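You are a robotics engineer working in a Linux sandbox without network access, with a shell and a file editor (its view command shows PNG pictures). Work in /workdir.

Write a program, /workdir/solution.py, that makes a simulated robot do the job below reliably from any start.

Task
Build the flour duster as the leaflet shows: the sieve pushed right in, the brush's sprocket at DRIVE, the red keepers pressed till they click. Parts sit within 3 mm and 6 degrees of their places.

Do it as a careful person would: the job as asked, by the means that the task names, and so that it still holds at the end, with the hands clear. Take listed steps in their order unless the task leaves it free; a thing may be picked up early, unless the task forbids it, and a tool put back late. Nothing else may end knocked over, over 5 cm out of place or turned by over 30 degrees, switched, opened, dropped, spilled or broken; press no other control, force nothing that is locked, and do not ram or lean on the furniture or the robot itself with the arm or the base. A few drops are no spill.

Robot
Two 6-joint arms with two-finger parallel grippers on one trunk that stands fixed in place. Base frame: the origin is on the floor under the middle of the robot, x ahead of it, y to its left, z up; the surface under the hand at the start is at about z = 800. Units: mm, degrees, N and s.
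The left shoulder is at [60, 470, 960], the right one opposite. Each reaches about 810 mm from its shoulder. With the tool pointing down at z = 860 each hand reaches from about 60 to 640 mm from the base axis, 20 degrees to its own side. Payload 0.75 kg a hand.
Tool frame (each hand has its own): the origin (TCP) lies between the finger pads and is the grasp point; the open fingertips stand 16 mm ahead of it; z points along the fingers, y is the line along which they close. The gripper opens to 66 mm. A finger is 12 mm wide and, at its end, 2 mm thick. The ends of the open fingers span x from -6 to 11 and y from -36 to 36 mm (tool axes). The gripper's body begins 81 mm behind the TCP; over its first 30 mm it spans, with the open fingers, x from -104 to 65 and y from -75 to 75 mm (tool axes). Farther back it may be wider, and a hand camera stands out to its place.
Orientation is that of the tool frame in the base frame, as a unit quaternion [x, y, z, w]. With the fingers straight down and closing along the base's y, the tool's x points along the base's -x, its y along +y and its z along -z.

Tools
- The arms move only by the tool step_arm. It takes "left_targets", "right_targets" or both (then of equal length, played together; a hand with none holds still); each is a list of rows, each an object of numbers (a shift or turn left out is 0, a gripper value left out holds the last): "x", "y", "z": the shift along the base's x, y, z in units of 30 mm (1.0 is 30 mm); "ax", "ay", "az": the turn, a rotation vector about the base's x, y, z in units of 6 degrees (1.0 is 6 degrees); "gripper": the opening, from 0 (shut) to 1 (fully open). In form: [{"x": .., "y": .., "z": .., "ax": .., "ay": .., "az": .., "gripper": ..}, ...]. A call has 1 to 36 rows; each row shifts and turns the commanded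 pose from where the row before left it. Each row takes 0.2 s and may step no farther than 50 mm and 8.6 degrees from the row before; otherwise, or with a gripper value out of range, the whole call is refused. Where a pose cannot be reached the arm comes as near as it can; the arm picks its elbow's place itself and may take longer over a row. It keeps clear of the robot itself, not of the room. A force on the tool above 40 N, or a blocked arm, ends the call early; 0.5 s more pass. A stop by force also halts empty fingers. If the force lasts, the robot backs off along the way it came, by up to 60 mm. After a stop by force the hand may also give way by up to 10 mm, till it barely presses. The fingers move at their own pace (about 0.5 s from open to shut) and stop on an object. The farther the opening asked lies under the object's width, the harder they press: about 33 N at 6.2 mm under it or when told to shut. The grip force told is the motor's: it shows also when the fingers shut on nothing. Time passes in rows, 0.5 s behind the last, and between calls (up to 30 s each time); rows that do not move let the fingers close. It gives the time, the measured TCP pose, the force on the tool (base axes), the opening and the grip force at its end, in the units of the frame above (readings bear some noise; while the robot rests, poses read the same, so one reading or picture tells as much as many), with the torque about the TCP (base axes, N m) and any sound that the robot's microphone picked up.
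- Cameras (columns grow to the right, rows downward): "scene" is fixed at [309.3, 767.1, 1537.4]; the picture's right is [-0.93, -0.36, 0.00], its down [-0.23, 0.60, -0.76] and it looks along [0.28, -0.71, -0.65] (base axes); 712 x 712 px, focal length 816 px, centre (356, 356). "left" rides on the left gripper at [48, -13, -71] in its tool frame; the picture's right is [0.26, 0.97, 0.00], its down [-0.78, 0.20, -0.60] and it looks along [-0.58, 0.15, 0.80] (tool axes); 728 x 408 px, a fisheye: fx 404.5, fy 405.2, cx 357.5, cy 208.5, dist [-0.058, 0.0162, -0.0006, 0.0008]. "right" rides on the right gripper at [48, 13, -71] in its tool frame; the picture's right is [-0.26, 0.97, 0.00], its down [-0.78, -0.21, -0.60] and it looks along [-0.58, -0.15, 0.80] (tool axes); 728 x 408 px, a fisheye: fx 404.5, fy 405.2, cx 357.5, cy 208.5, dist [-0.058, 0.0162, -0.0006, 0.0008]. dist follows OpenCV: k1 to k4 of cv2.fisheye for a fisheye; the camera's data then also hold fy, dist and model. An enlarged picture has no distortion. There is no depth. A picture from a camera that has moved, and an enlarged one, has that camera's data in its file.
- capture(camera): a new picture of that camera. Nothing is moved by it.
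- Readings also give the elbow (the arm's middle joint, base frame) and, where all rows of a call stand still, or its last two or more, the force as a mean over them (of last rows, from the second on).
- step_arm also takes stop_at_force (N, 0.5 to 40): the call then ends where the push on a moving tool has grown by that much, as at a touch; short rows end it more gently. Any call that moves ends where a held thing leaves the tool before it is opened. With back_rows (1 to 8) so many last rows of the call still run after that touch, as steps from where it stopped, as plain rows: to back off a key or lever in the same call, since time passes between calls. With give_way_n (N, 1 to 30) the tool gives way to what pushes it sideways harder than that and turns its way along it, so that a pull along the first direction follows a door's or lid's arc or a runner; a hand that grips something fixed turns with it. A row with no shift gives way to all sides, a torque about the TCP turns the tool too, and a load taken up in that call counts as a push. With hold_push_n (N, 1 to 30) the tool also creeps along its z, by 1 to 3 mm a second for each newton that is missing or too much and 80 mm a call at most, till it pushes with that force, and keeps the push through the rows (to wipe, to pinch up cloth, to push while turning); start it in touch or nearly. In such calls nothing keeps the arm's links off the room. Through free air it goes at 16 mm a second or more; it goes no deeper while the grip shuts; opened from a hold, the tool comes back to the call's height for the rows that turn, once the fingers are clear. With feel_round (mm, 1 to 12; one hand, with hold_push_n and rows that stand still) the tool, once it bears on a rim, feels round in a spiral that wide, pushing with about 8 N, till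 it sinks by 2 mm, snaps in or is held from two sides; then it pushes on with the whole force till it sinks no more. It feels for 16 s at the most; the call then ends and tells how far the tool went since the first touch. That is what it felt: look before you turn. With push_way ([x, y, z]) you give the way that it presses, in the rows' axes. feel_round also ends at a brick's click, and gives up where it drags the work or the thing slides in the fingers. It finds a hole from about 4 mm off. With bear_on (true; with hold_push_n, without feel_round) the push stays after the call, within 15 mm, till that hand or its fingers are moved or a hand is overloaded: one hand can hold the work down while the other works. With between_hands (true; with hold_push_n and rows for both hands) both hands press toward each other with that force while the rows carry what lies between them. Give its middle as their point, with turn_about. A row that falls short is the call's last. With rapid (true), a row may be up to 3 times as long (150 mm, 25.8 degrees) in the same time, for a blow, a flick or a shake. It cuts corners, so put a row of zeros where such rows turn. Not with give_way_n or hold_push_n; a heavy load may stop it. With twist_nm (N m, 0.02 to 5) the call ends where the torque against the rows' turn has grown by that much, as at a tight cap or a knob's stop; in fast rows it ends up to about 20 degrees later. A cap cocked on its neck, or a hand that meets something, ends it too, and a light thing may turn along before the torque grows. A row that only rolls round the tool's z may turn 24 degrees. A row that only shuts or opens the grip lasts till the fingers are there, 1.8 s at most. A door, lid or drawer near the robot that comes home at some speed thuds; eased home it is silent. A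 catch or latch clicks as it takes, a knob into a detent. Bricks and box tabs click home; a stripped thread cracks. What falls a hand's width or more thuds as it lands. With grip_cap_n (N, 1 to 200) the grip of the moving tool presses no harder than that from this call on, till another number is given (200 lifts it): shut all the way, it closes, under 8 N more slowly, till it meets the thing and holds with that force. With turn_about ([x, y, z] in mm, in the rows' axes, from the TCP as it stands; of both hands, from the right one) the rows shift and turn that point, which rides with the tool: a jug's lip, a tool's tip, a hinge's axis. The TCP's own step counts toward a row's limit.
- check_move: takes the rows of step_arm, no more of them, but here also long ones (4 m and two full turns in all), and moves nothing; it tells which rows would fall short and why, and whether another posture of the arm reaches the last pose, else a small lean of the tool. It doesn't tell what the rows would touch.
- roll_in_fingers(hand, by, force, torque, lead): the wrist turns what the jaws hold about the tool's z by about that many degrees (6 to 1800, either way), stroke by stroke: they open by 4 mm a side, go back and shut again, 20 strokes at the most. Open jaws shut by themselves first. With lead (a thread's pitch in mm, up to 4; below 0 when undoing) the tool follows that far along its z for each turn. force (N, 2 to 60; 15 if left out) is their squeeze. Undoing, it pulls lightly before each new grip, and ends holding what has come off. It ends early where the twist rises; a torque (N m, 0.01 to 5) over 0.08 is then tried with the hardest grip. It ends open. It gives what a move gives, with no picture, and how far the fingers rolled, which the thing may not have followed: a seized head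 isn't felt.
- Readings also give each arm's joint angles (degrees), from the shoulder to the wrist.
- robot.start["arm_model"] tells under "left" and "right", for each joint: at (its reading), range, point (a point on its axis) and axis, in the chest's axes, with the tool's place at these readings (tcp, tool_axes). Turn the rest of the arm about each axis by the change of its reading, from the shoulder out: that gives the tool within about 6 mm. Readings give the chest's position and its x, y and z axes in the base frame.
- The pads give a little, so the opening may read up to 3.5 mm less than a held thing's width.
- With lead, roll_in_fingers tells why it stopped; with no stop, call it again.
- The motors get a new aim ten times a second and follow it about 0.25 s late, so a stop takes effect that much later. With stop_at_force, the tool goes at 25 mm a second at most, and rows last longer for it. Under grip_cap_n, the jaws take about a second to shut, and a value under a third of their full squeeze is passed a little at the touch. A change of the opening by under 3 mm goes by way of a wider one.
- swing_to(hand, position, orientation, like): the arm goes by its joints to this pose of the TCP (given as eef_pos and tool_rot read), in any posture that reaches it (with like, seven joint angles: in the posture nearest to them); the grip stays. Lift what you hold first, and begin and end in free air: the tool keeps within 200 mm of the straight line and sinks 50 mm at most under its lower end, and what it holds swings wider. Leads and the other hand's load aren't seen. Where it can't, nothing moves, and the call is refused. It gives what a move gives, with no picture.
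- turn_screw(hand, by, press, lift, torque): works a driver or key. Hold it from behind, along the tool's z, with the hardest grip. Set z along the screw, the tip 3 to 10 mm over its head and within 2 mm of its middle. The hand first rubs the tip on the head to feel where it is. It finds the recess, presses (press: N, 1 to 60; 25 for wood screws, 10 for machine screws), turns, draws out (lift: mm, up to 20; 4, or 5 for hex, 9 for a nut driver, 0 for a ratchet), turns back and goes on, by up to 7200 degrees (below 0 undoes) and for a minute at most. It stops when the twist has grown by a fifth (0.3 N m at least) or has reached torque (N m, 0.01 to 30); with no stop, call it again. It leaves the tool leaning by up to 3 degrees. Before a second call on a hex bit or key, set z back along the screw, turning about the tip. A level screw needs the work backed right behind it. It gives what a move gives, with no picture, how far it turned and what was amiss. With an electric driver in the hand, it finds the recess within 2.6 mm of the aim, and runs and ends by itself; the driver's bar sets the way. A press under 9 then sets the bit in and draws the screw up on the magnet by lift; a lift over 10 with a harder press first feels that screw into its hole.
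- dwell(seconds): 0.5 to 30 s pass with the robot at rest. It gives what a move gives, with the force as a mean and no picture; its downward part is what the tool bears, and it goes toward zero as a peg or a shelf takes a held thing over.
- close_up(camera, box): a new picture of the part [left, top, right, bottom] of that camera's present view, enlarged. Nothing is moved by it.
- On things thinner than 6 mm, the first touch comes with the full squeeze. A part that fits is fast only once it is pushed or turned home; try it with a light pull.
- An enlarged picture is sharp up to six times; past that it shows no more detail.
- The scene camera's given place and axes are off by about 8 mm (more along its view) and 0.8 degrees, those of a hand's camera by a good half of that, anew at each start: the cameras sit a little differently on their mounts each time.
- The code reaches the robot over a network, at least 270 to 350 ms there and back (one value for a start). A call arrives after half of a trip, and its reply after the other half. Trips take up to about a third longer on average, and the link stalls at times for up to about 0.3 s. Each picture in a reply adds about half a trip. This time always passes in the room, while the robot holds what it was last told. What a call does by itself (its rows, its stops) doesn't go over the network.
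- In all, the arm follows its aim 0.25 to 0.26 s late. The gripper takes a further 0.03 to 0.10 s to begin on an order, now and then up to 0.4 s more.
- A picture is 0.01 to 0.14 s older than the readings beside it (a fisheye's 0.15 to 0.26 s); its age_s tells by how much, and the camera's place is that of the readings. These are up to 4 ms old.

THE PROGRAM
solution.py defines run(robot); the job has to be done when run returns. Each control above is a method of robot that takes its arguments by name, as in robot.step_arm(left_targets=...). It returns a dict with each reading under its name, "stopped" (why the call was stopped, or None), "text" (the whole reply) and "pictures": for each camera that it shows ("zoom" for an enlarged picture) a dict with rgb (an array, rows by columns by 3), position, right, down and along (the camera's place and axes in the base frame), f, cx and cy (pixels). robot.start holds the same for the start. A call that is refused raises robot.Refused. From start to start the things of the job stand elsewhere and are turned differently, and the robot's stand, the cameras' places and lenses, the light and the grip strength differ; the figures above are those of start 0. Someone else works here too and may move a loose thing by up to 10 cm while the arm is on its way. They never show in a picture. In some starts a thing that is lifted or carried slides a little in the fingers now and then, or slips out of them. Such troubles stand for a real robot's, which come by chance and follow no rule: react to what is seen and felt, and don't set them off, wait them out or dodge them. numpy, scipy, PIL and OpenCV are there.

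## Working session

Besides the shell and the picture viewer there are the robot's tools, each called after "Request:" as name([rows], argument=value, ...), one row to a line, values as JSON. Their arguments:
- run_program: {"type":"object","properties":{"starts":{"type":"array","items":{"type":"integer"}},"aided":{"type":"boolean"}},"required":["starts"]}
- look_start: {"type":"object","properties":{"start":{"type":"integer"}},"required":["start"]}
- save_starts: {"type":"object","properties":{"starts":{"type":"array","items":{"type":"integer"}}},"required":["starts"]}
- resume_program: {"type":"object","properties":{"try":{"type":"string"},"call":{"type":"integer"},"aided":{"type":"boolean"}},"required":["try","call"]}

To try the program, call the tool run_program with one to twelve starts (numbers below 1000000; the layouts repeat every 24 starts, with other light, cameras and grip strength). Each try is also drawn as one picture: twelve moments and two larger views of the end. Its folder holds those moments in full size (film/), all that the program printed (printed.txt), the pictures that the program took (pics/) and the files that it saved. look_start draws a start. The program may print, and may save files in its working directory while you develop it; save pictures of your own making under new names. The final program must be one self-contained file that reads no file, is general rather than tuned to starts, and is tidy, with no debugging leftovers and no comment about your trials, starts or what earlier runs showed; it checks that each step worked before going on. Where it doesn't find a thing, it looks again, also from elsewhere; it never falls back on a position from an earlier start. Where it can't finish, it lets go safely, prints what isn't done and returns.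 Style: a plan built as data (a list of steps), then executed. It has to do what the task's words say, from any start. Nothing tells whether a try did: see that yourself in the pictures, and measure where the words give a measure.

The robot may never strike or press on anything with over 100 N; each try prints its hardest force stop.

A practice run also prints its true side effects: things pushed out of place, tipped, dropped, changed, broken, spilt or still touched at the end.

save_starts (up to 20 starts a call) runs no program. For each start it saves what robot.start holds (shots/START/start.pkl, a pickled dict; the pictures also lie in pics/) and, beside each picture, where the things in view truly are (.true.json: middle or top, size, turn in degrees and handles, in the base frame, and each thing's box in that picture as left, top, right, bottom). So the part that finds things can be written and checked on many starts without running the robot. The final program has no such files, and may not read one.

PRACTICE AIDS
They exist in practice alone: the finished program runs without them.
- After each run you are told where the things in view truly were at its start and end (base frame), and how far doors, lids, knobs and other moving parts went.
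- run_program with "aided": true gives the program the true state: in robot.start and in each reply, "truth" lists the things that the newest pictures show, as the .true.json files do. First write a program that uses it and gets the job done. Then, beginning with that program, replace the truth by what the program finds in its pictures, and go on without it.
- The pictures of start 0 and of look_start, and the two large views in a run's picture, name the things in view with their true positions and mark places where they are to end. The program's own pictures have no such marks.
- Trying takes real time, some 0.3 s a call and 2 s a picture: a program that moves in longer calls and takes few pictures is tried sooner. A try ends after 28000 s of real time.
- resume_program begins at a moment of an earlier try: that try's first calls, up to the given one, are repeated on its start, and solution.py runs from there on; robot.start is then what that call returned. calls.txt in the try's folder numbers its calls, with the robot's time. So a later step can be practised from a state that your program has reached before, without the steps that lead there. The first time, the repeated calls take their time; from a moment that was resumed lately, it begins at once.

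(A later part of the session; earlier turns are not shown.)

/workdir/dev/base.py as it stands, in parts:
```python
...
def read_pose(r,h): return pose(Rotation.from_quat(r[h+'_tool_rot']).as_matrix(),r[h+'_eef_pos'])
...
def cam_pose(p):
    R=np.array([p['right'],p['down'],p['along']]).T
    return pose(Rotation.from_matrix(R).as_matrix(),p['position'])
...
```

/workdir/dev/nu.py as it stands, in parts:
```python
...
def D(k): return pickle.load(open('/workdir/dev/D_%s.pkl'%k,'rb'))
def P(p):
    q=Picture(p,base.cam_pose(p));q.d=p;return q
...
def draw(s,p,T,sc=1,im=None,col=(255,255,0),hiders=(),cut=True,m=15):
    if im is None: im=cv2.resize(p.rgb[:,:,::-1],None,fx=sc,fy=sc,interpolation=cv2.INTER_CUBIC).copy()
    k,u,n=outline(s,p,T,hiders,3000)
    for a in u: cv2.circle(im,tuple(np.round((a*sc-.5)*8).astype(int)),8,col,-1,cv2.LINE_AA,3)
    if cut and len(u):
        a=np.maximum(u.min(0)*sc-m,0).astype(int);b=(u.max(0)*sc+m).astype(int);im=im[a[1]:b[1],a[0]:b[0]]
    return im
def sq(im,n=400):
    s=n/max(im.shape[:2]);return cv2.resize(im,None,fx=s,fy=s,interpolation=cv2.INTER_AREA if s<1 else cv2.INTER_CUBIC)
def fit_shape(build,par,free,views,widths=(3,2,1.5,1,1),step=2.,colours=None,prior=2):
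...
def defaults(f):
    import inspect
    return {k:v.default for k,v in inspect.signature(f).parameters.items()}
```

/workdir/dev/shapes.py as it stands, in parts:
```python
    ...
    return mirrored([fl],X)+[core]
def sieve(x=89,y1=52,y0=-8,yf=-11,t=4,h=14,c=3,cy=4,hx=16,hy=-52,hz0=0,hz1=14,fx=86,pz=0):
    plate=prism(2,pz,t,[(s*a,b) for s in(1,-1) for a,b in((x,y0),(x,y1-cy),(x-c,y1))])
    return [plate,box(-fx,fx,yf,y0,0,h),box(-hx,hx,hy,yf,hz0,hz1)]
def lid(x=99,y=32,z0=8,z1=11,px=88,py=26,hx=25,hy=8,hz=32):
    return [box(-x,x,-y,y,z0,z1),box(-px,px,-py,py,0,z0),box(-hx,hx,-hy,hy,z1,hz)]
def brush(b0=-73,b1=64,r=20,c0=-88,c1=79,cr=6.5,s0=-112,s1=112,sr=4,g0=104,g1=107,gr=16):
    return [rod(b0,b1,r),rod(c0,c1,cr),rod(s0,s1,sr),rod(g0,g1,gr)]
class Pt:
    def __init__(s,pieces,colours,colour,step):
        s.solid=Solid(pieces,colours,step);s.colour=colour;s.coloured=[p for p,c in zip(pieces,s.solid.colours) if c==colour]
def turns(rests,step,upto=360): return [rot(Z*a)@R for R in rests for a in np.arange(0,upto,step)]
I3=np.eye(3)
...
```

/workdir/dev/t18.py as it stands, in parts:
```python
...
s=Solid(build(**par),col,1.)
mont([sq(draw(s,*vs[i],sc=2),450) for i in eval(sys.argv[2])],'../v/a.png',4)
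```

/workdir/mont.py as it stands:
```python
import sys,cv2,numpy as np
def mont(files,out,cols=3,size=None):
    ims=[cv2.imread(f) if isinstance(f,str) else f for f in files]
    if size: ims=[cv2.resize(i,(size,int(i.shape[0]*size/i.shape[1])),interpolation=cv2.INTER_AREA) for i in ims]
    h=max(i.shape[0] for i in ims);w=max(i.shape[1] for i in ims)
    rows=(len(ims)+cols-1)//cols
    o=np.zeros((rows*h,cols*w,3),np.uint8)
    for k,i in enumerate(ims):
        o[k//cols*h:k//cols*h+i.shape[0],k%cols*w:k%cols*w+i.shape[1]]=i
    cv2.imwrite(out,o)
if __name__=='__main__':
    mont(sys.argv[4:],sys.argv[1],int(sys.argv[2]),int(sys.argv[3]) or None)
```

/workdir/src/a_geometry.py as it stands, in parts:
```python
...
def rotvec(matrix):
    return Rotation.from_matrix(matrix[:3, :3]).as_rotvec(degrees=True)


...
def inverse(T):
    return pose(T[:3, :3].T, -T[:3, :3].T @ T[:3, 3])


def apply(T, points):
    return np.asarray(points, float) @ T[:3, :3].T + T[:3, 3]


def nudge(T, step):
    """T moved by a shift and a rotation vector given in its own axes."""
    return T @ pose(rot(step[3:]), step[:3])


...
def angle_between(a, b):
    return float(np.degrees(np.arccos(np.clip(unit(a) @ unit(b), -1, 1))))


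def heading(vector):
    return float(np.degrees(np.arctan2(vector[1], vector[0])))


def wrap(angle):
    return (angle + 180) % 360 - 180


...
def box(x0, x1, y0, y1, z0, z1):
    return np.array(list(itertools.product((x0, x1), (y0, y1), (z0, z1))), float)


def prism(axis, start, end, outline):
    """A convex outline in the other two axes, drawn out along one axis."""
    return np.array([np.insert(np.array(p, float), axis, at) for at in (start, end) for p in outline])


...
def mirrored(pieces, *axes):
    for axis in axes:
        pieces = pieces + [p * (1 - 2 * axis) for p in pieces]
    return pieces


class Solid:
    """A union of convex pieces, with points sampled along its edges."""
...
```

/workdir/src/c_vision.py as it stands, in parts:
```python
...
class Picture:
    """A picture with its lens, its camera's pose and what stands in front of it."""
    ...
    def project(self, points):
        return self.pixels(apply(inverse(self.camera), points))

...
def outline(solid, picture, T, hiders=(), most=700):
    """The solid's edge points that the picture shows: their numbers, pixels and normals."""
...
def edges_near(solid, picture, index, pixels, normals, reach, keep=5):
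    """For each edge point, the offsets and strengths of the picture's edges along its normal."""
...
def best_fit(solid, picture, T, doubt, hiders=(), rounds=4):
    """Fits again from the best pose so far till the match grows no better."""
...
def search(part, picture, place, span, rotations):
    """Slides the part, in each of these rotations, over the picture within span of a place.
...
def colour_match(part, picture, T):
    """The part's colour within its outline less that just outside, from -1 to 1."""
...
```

View /workdir/v/b.png

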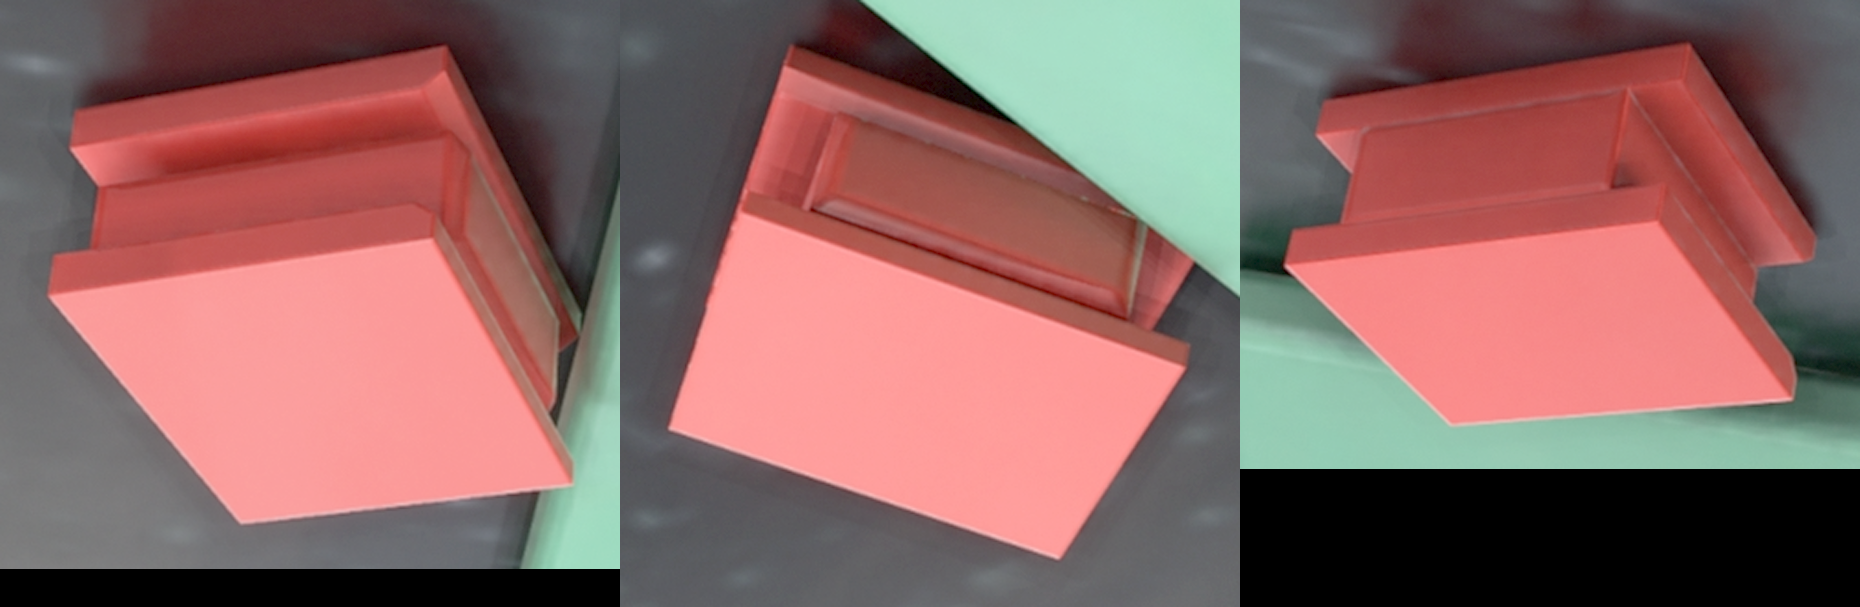

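View /workdir/v/a.png

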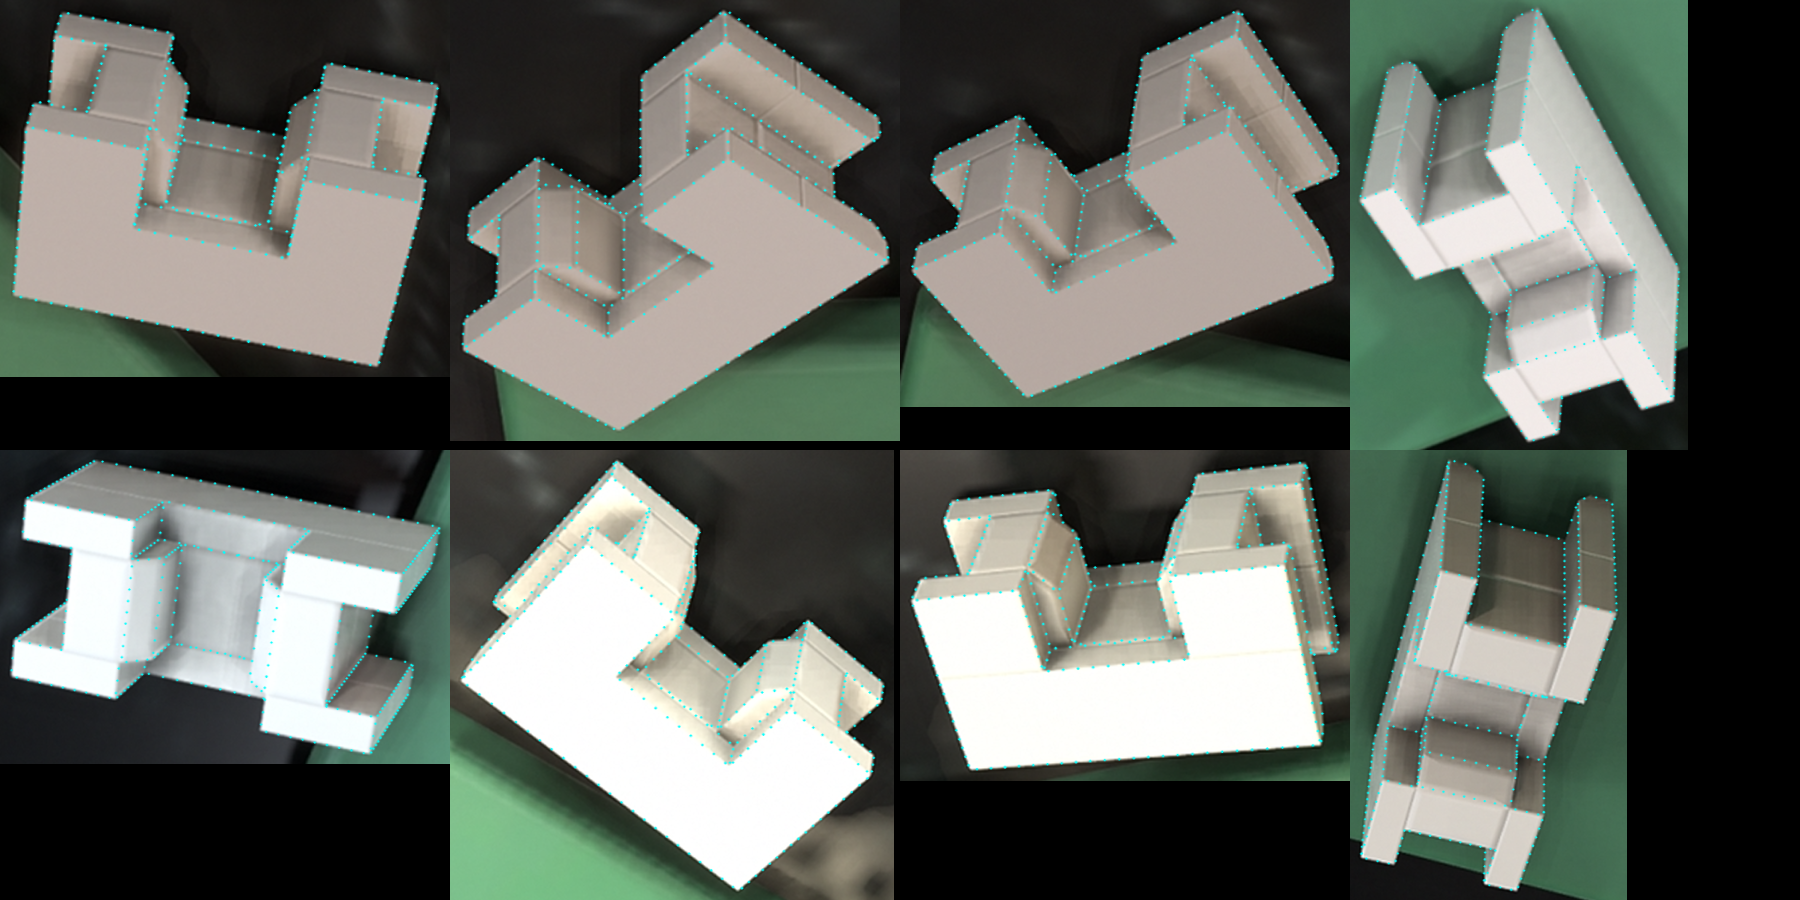

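```bash
cd /workdir/dev; cat > t19.py <<'E'
from shapes import *
name=sys.argv[1];build=globals()[name];key={'lid':'dusterlid','sieve':'drawer','brush':'roller'}[name]
cols={'lid':'blue','sieve':[None,None,'blue'],'brush':['tan',None,None,None]}[name];col={'brush':'tan'}.get(name,'blue')
part=Pt(build(),cols,col,2.);V=D('hzoom_'+key)+D('szoom_'+key);vs=[];ims=[];t0=time.time()
RS=turns([I3],7.5,180 if name=='lid' else 360)
for d in V:
    p=P(d);t=d['t'];place=np.array(t['centre'])
    F=search(part,p,place,50,RS);R=[]
    for sc,T in F[:2]:
        T,q=fit(part.solid,p,T,(3,12,4,4),tries=24);R.append((q+colour_match(part,p,T)*.5,q,T))
    R.sort(key=lambda r:-r[0]);T,q=best_fit(part.solid,p,R[0][2],(2,6,3,2));cm=colour_match(part,p,T)
    print(d['dir'][9:],'y%.0f t%d/%.0f'%(wrap(t['yaw']-heading(T[:,0])),t['tilt'],angle_between(T[:3,2],Z)),'%.2f %.2f %.2f'%(F[0][0],q,cm),end=' | ')
    if cm>.6 and q>.25: vs.append([p,T])
print(time.time()-t0)
par=defaults(build);fixed={'lid':('x','hz','px','py'),'sieve':('x','hy','pz'),'brush':('s0','s1')}[name]
par=fit_shape(build,par,[k for k in par if k not in fixed],vs,(5,5,4,3,3,2,2,1.5,1,1),2.,cols,2);print(par)
s=Solid(build(**par),cols,2.)
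mont([sq(draw(s,*vs[i],sc=2),600) for i in (0,1,4,5,6,8)],'../v/%s.png'%name,3)
E
python3 t19.py lid > lid.txt & python3 t19.py brush; wait; cat lid.txt; python3 t19.py sieve
```

```text
11 y179 t11/6 0.95 0.48 0.91 | 15 y-2 t11/4 0.95 0.35 0.93 | 22 y0 t11/3 0.94 0.36 0.92 | 5 y0 t11/7 0.94 0.38 0.85 | 0 y-1 t11/3 0.92 0.40 0.93 | 12 y-177 t11/4 0.90 0.31 0.85 | 13 y-1 t11/1 0.94 0.38 0.93 | 16 y-1 t11/5 0.96 0.34 0.85 | 17 y-178 t11/2 0.91 0.40 0.85 | 18 y-2 t11/5 0.89 0.37 0.91 | 19 y-3 t11/3 0.97 0.41 0.93 | 2 y-2 t11/5 0.86 0.32 0.86 | 20 y-177 t11/3 0.99 0.36 0.94 | 3 y2 t11/1 0.89 0.41 0.93 | 4 y0 t11/2 0.95 0.43 0.94 | 9 y-4 t11/2 0.93 0.40 0.95 | 11 y-0 t11/2 0.94 0.36 0.84 | 15 y-1 t11/3 0.89 0.32 0.86 | 22 y-1 t11/8 0.95 0.38 0.90 | 5 y1 t11/1 0.88 0.20 0.72 | 0 y0 t11/5 0.87 0.38 0.74 | 12 y-1 t11/4 0.94 0.36 0.87 | 13 y0 t11/1 0.92 0.21 0.79 | 16 y0 t11/1 0.96 0.37 0.93 | 17 y-179 t11/4 0.95 0.35 0.91 | 18 y0 t11/5 0.99 0.34 0.89 | 19 y-1 t11/2 0.90 0.35 0.84 | 2 y-1 t11/1 0.89 0.42 0.93 | 20 y-0 t11/3 0.48 0.22 0.27 | 3 y-0 t11/6 0.99 0.38 0.90 | 4 y-0 t11/5 0.94 0.35 0.78 | 9 y-1 t11/3 0.94 0.36 0.84 | 20.98103380203247
11 y180 t0/2 1.02 0.41 0.89 | 15 y0 t0/12 1.06 0.48 0.88 | 22 y-179 t0/0 1.10 0.44 0.92 | 5 y179 t0/4 1.06 0.40 0.92 | 0 y-179 t0/4 1.00 0.44 0.92 | 12 y-180 t0/4 1.01 0.41 0.95 | 13 y-180 t0/3 1.01 0.32 0.83 | 16 y179 t0/4 1.03 0.41 0.86 | 17 y-179 t0/2 1.06 0.50 0.93 | 18 y-2 t9/13 1.00 0.44 0.97 | 19 y178 t0/4 1.07 0.45 0.95 | 2 y179 t0/1 0.96 0.46 0.95 | 20 y3 t0/3 1.05 0.46 0.96 | 3 y2 t0/1 1.03 0.50 0.95 | 4 y-179 t0/1 0.95 0.53 0.97 | 9 y176 t0/3 1.10 0.55 0.97 | 11 y-179 t0/1 1.03 0.45 0.94 | 15 y-0 t0/1 1.06 0.44 0.93 | 22 y-180 t0/3 1.14 0.49 0.96 | 5 y-179 t0/1 1.04 0.36 0.91 | 0 y-180 t0/2 1.03 0.37 0.93 | 12 y180 t0/1 1.09 0.42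 0.93 | 13 y-179 t0/1 1.01 0.40 0.95 | 16 y180 t0/2 1.13 0.51 0.97 | 17 y179 t0/2 1.10 0.50 0.96 | 18 y-0 t9/10 0.96 0.55 0.95 | 19 y-180 t0/1 1.08 0.46 0.96 | 2 y179 t0/2 0.89 0.55 0.97 | 20 y-2 t0/2 1.07 0.37 0.88 | 3 y1 t0/2 1.09 0.40 0.95 | 4 y-180 t0/1 1.03 0.40 0.93 | 9 y180 t0/1 0.72 0.36 0.64 | 19.37014889717102
score 0.3813673387269938
{'x': 99, 'y': 32.15, 'z0': 10.36, 'z1': 10.4, 'px': 88, 'py': 26, 'hx': 26.85, 'hy': 6.69, 'hz': 32}
11 y-2 t0/6 0.96 0.57 0.82 | 15 y1 t0/4 1.02 0.60 0.88 | 22 y-1 t0/2 0.93 0.47 0.74 | 5 y1 t0/4 0.92 0.42 0.71 | 0 y0 t8/7 0.89 0.41 0.87 | 12 y-3 t0/4 0.99 0.47 0.83 | 13 y3 t0/1 0.87 0.50 0.68 | 16 y-1 t4/5 0.98 0.52 0.75 | 17 y0 t0/5 1.03 0.57 0.82 | 18 y-1 t0/2 0.90 0.42 0.66 | 19 y5 t8/5 0.81 0.26 0.78 | 2 y-1 t0/2 0.97 0.49 0.85 | 20 y-1 t0/5 0.90 0.50 0.92 | 3 y0 t0/3 0.88 0.56 0.87 | 4 y-0 t0/4 0.99 0.44 0.90 | 9 y-1 t8/9 0.89 0.43 0.66 | 11 y0 t0/3 0.98 0.49 0.85 | 15 y-0 t0/0 1.00 0.50 0.85 | 22 y-1 t0/2 0.96 0.50 0.79 | 5 y3 t0/2 0.95 0.48 0.69 | 0 y-1 t8/7 1.00 0.56 0.88 | 12 y0 t0/1 1.02 0.45 0.81 | 13 y1 t0/1 0.91 0.42 0.68 | 16 y1 t4/5 0.92 0.49 0.65 | 17 y-1 t0/0 0.98 0.38 0.78 | 18 y1 t0/5 1.03 0.53 0.79 | 19 y1 t8/8 0.94 0.48 0.85 | 2 y-1 t0/1 0.90 0.47 0.81 | 20 y1 t0/2 0.92 0.44 0.81 | 3 y-0 t0/1 0.97 0.43 0.84 | 4 y1 t0/1 0.81 0.43 0.79 | 9 y0 t8/9 0.97 0.50 0.79 | 20.552930116653442
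score 0.5970217746035825
{'x': 89, 'y1': 51.21, 'y0': -8.11, 'yf': -10.96, 't': 2.46, 'h': 11.49, 'c': 3.06, 'cy': 3.82, 'hx': 15.98, 'hy': -52, 'hz0': 1.11, 'hz1': 11.93, 'fx': 85.88, 'pz': 0}Traceback (most recent call last):
  File "/workdir/dev/t19.py", line 16, in <module>
    par=fit_shape(build,par,[k for k in par if k not in fixed],vs,(5,5,4,3,3,2,2,1.5,1,1),2.,cols,2);print(par)
  File "/workdir/dev/nu.py", line 24, in fit_shape
    s=Solid(build(**par),colours,step);I,Jx,t=s.samples[:,0].astype(int),s.samples[:,1].astype(int),s.samples[:,3:4]
  File "/workdir/src/a_geometry.py", line 120, in __init__
    planes = ConvexHull(piece).equations
             ~~~~~~~~~~^^^^^^^
  File "scipy/spatial/_qhull.pyx", line 2492, in scipy.spatial._qhull.ConvexHull.__init__
  File "scipy/spatial/_qhull.pyx", line 356, in scipy.spatial._qhull._Qhull.__init__
scipy.spatial._qhull.QhullError: QH6013 qhull input error: input is less than 3-dimensional since all points have the same x coordinate 99.47

While executing:  | qhull i Qt
Options selected for Qhull 2020.2.r 2020/08/31:
  run-id 1890784798  incidence  Qtriangulate  _pre-merge  _zero-centrum
  _max-width 33  Error-roundoff 1.1e-13  _one-merge 7.8e-13
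  _near-inside 3.9e-12  Visible-distance 2.2e-13  U-max-coplanar 2.2e-13
  Width-outside 4.5e-13  _wide-facet 1.3e-12  _maxoutside 8.9e-13
```

View /workdir/v/brush.png

```text
The path /workdir/v/brush.png does not exist. Please provide a valid path.
```

```bash
cd /workdir/dev; python3 - <<'E'
s=open('shapes.py').read()
s=s.replace("def lid(x=99,y=32,z0=8,z1=11,px=88,py=26,hx=25,hy=8,hz=32):\n    return [box(-x,x,-y,y,z0,z1),box(-px,px,-py,py,0,z0)","def lid(x=99,y=32,z1=11,px=88,py=26,hx=27,hy=7,hz=32):\n    z0=z1-3\n    return [box(-x,x,-y,y,z0,z1),box(-px,px,-py,py,0,z0)")
s=s.replace("g0=104,g1=107,gr=16):\n    return [rod(b0,b1,r),rod(c0,c1,cr),rod(s0,s1,sr),rod(g0,g1,gr)]","g0=104,gr=16):\n    return [rod(b0,b1,r),rod(c0,c1,cr),rod(s0,s1,sr),rod(g0,g0+3,gr)]").replace('b0=-73,b1=64','b0=-74,b1=64').replace('c0=-88,c1=79','c0=-90,c1=80')
s=s.replace("t=4,h=14,c=3,cy=4,hx=16,hy=-52,hz0=0","t=5,h=14,c=3,cy=4,hx=16,hy=-52,hz0=0").replace("y1=52,y0=-8,yf=-11","y1=51.3,y0=-8,yf=-11")
open('shapes.py','w').write(s)
s=open('t19.py').read()
s=s.replace("    print(d['dir']","    0 and print(d['dir']").replace("'sieve':('x','hy','pz')","'sieve':('x','hy','pz','h','hz1','hz0')").replace("(5,5,4,3,3,2,2,1.5,1,1)","(5,5,4,3,3,2,2,1.5,1,1) if name=='brush' else (2,1.5,1,1,1)").replace("if cm>.6 and q>.25","if cm>.6 and q>.25 and abs(wrap(t['yaw']-heading(T[:,0])))<(999 if name=='lid' else 20)")
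open('t19.py','w').write(s)
E
python3 t19.py lid > lid.txt & python3 t19.py brush; wait; cat lid.txt; python3 t19.py sieve
```

```text
28.61684775352478
score 0.4270119927715205
{'b0': -76.1, 'b1': 60.19, 'r': 20.1, 'c0': -89.66, 'c1': 75.04, 'cr': 6.86, 's0': -112, 's1': 112, 'sr': 3.87, 'g0': 99.97, 'gr': 16.59}
23.188934564590454
score 0.4690605010739561
{'x': 99, 'y': 31.99, 'z1': 11.02, 'px': 88, 'py': 26, 'hx': 26.92, 'hy': 6.82, 'hz': 32}
23.97545599937439
score 0.4666685172471394
{'x': 89, 'y1': 50.47, 'y0': -8.84, 'yf': -11.46, 't': 3.68, 'h': 14, 'c': 2.98, 'cy': 3.77, 'hx': 15.92, 'hy': -52, 'hz0': 0, 'hz1': 14, 'fx': 86.21, 'pz': 0}
```

View /workdir/v/brush.png

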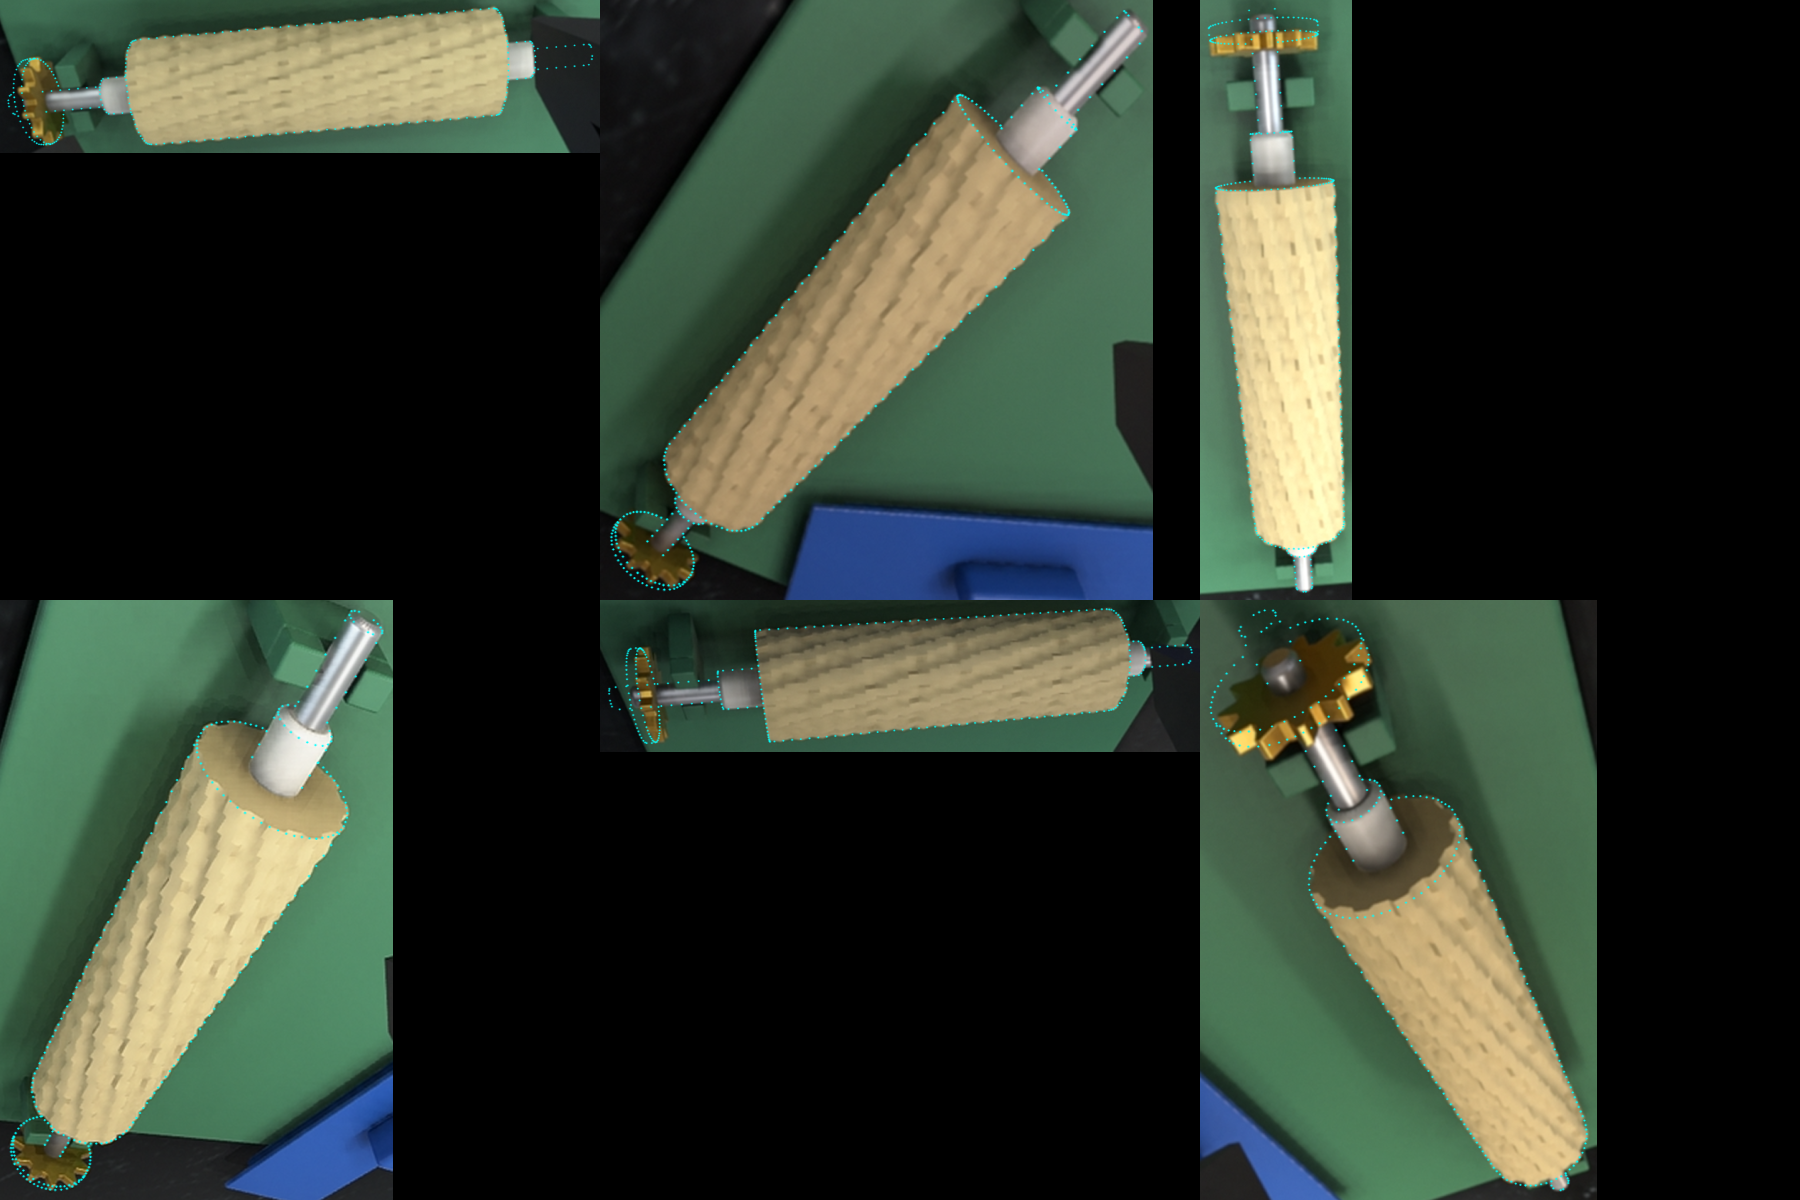

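```bash
cd /workdir/dev; python3 - <<'E'
s=open('shapes.py').read()
a=s.index('def brush');b=s.index('class Pt')
s=s[:a]+'''def brush(b=70,r=20.5,c=85,cr=7,s0=-106.5,s1=117,sr=4,g0=108,gr=17):
    return [rod(-b,b,r),rod(-c,c,cr),rod(s0,s1,sr),rod(g0,g0+3.5,gr)]
'''+s[b:]
open('shapes.py','w').write(s)
s=open('t19.py').read()
s=s.replace("('s0','s1')","('b',)").replace("(5,5,4,3,3,2,2,1.5,1,1) if","(3,3,2,2,1.5,1,1) if")
open('t19.py','w').write(s)
E
python3 t19.py brush; python3 - <<'E'
import cv2
a=cv2.imread('/workdir/v/sieve.png');cv2.imwrite('/workdir/v/a.png',a[:900])
E
```

```text
19.089242458343506
score 0.43687271652235676
{'b': 70, 'r': 20.62, 'c': 84.09, 'cr': 7.06, 's0': -106.8, 's1': 116.16, 'sr': 3.97, 'g0': 107.5, 'gr': 16.94}
```

View /workdir/v/a.png

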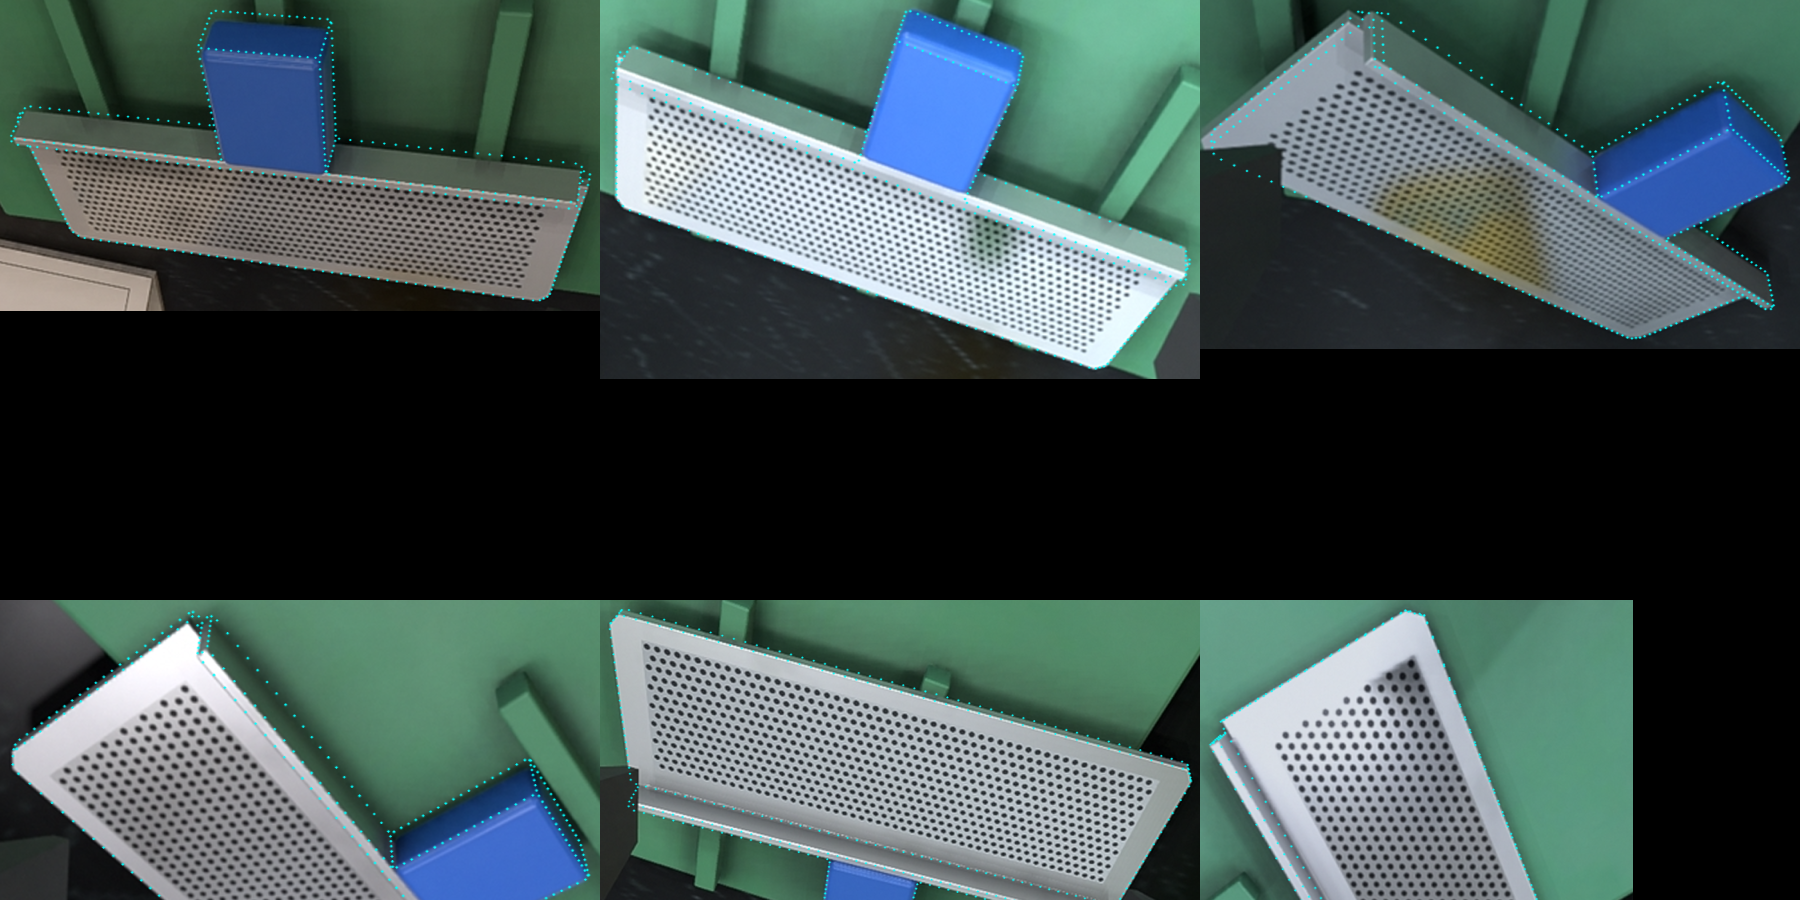

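```bash
cd /workdir/dev; python3 - <<'E'
s=open('../src/a_geometry.py').read()
s=s.replace('''def prism(''','''def bevelled(bevel, *limits):
    corners = box(*limits)
    inward = np.sign(corners.mean(0) - corners) * bevel
    return np.vstack([corners + inward * (1 - axis) for axis in np.eye(3)])


def prism(''')
open('../src/a_geometry.py','w').write(s)
s=open('shapes.py').read()
s=s.replace("box(-hx,hx,hy,yf,hz0,hz1)]","bevelled(bv,-hx,hx,hy,yf+2,hz0,hz1)]").replace("fx=86,pz=0","fx=86,pz=0,bv=1.4,fz=0").replace("box(-fx,fx,yf,y0,0,h)","box(-fx,fx,yf,y0,fz,h)").replace("t=5,h=14","t=4,h=12.5")
s=s.replace("box(-hx,hx,-hy,hy,z1,hz)]","bevelled(bv,-hx,hx,-hy,hy,z1-1,hz)]").replace("hy=7,hz=32","hy=7,hz=32,bv=1.5")
open('shapes.py','w').write(s)
s=open('t19.py').read()
s=s.replace("('x','hy','pz','h','hz1','hz0')","('x','hy','hz1')").replace("(2,1.5,1,1,1)","(2,2,1.5,1.5,1,1,1,1)")
open('t19.py','w').write(s)
E
python3 t19.py lid & python3 t19.py sieve; wait; cat > t6.py <<'E'
from nu import *
V=D('finger');print(len(V),[ (v['hand'],v['read'][v['hand']+'_width']) for v in V[:6]])
mont([(255*(V[i]['rgb'][:,:,::-1]/255.)**.6).astype(np.uint8) for i in (0,1,2,9,10,11)],'../v/b.png',3,560)
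a=cv2.imread('/workdir/v/sieve.png');cv2.imwrite('/workdir/v/a.png',a[:900])
E
python3 t6.py
```

```text
20.842539310455322
score 0.5767070559657731
{'x': 89, 'y1': 51.26, 'y0': -8.05, 'yf': -11.07, 't': 3.14, 'h': 12.02, 'c': 3.13, 'cy': 3.85, 'hx': 15.47, 'hy': -52, 'hz0': 1.4, 'hz1': 14, 'fx': 85.77, 'pz': 0.48, 'bv': 0.06, 'fz': 0.72}
22.136509656906128
score 0.4301078082666388
{'x': 99, 'y': 31.91, 'z1': 10.6, 'px': 88, 'py': 26, 'hx': 27.49, 'hy': 6.64, 'hz': 32, 'bv': 1.05}
72 [('left', 0.2), ('left', 29.9), ('left', 65.9), ('right', 0.0), ('right', 30.2), ('right', 66.3)]
```

View /workdir/v/b.png

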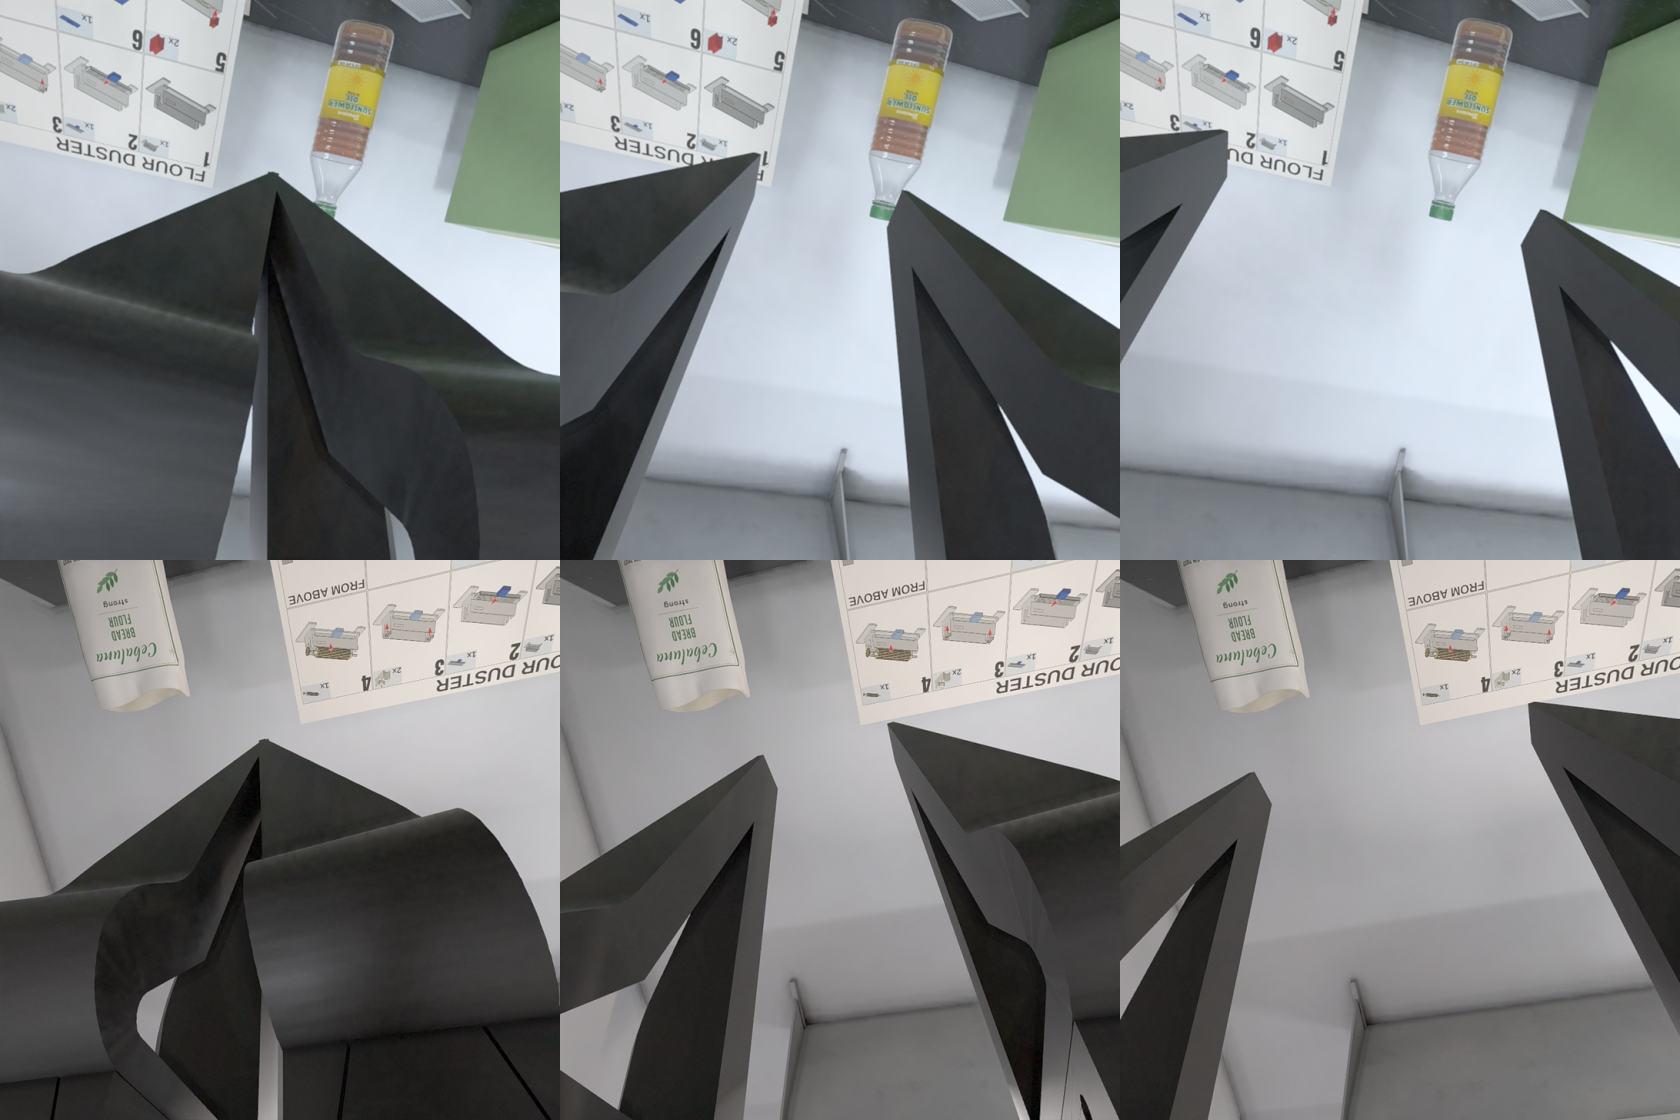

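```bash
cd /workdir/dev; cat > t20.py <<'E'
from shapes import *
def finger(w,x0=-5,x1=5,tt=1,xf=15,xb=-22,yo=20.5,yi=2.5,y0=0,zt=16):
    f=np.array([[x,y+w/2,z] for xs,ys,z in(((x0,x1),(y0,y0+tt),zt),((xb,xf),(yi,yo),-30)) for x in xs for y in ys],float)
    return mirrored([f],Y)
V=D('finger');groups=[]
for i in range(0,72,3):
    g=[]
    for d in V[i+1:i+3]:
        h=d['hand'];p=Picture(d,inverse(base.read_pose(d['read'],h))@base.cam_pose(d));g.append((p,d['read'][h+'_width']))
    groups.append([g,np.eye(4)])
par=defaults(finger);par.pop('w');free=['x0','x1','tt','xf','xb','yo','yi']
def solid(w):
    s=Solid(finger(w,**par),None,1.);k=s.points[:,2]>-24
    for a in('samples','points','along','sharp','normals','owner'): setattr(s,a,getattr(s,a)[k])
    return s
for G in groups:
    p,w=G[0][1];G[1],q=best_fit(solid(66),p,np.eye(4),(3,3,.3,.3));print('%.2f'%q,G[1][:3,3],end=' ')
for wd in (8,6,4,3,2,2,1.5,1,1):
    N=len(free)+6*len(groups);data=[]
    for v,(g,T) in enumerate(groups):
      for (p,_),w in zip(g,(29.7,66)):
        s=solid(w);I,Jx,t=s.samples[:,0].astype(int),s.samples[:,1].astype(int),s.samples[:,3:4]
        k,u,n=outline(s,p,T,(),900);off,st=edges_near(s,p,k,u,n,4*wd*1.5);J=np.zeros((len(k),N),np.float32)
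        for i,e in enumerate(np.eye(6)): J[:,len(free)+6*v+i]=((p.project(apply(nudge(T,e*.01),s.points[k]))-u)*n).sum(1)*100
        for i,f in enumerate(free):
            Vv=np.vstack(finger(w,**{**par,f:par[f]+.01}));Q=Vv[I]*(1-t)+Vv[Jx]*t
            J[:,i]=((p.project(apply(T,Q[k]))-u)*n).sum(1)*100
        data.append((J/wd/1.5,off/wd/1.5,st))
    J,off,st=[np.vstack(a) for a in zip(*data)];x=np.zeros(N)
    pr=np.r_[[3]*len(free),np.tile([2.5]*3+[.25]*3,len(groups))]**-2.;x0=np.r_[[0]*len(free),np.concatenate([np.r_[T[:3,3],rotvec(T)] for g,T in groups])]
    for it in range(6):
        m=st*np.exp(-.5*(off-(J@x)[:,None])**2);b=m/(m.sum(1,keepdims=True)+.15)*.1
        x=np.linalg.solve((J.T*b.sum(1))@J+np.diag(pr),J.T@(b*off).sum(1)-pr*x0)
    for i,f in enumerate(free): par[f]=round(float(par[f]+x[i]),2)
    for v,G in enumerate(groups): G[1]=nudge(G[1],x[len(free)+6*v:][:6])
print(par);E=np.array([np.r_[T[:3,3],rotvec(T)] for g,T in groups]);print(E.mean(0),E.std(0))
E2=[]
for g,T in groups:
    T2,q=best_fit(solid(66),g[1][0],np.eye(4),(3,3,.3,.3));E2.append(np.r_[T2[:3,3]-T[:3,3],q])
print(np.array(E2).T)
mont([draw(solid(w),g[i][0],T,cut=False)[100:500] for g,T in groups[:2] for i,w in enumerate((29.7,66))],'../v/a.png',2)
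E
python3 t20.py
```

```text
0.51 [ 6.21 -2.83 -6.88] 0.46 [ 9.56  4.08 -9.33] 0.48 [ 2.03 -0.17 -1.38] 0.47 [ 0.1  -1.54  2.81] 0.19 [4.49 2.33 2.52] 0.45 [-1.17  2.47  2.63] 0.47 [ 4.17 -5.38  2.72] 0.52 [-1.9   2.41  2.82] 0.52 [ 3.55  0.73 -7.15] 0.54 [-0.81 -3.8  -4.51] 0.46 [ 0.99  3.85 -0.14] 0.48 [-1.35  0.2   7.85] 0.52 [-2.58  1.25  7.  ] 0.44 [ 6.5  -1.16  0.28] 0.51 [ 0.11 -3.75 -2.56] 0.45 [ 5.47 -0.3  -7.28] 0.53 [2.95 0.89 7.51] 0.27 [ 4.2  -4.58  5.68] 0.51 [ 0.34 -2.   -3.57] 0.44 [0.53 3.88 2.9 ] 0.49 [ 1.95 -1.54 -2.09] 0.43 [-1.74 -3.59  9.65] 0.43 [ 6.02  1.92 -0.3 ] 0.47 [ 0.54  2.94 -2.17] {'x0': -2.83, 'x1': 7.2, 'tt': 1.53, 'xf': 16.06, 'xb': -20.1, 'yo': 22.94, 'yi': 4.99, 'y0': 0, 'zt': 16}
[-0.    0.08  0.02 -0.   -0.01 -0.03] [3.51 2.66 5.03 0.17 0.13 0.26]
[[ 0.03  0.05  0.01 -0.01 -0.13 -0.05  0.03 -0.01 -0.06  0.05 -0.11 -0.09 -0.13  0.02  0.03  0.01 -0.16 -0.02 -0.03  0.05  0.04 -0.11 -0.04 -0.11]
 [-0.1  -0.08  0.08 -0.14 -6.01 -0.05  0.16  0.04 -0.13 -0.19 -0.08 -0.11 -0.02  0.02 -0.05 -0.17 -0.15 -0.09  0.1  -0.33  0.16 -0.08  0.09  0.05]
 [ 0.2  -0.07  0.06  0.04  6.82  0.17  0.16  0.5   0.25 -0.34  0.4   0.23  0.15  0.04  0.24 -0.21  0.32 -0.33  0.04  0.07 -0.05  0.33 -0.08 -0.23]
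 [ 0.75  0.73  0.72  0.71  0.77  0.71  0.72  0.76  0.76  0.78  0.75  0.74  0.77  0.69  0.76  0.7   0.78  0.7   0.75  0.69  0.73  0.7   0.69  0.71]]
```

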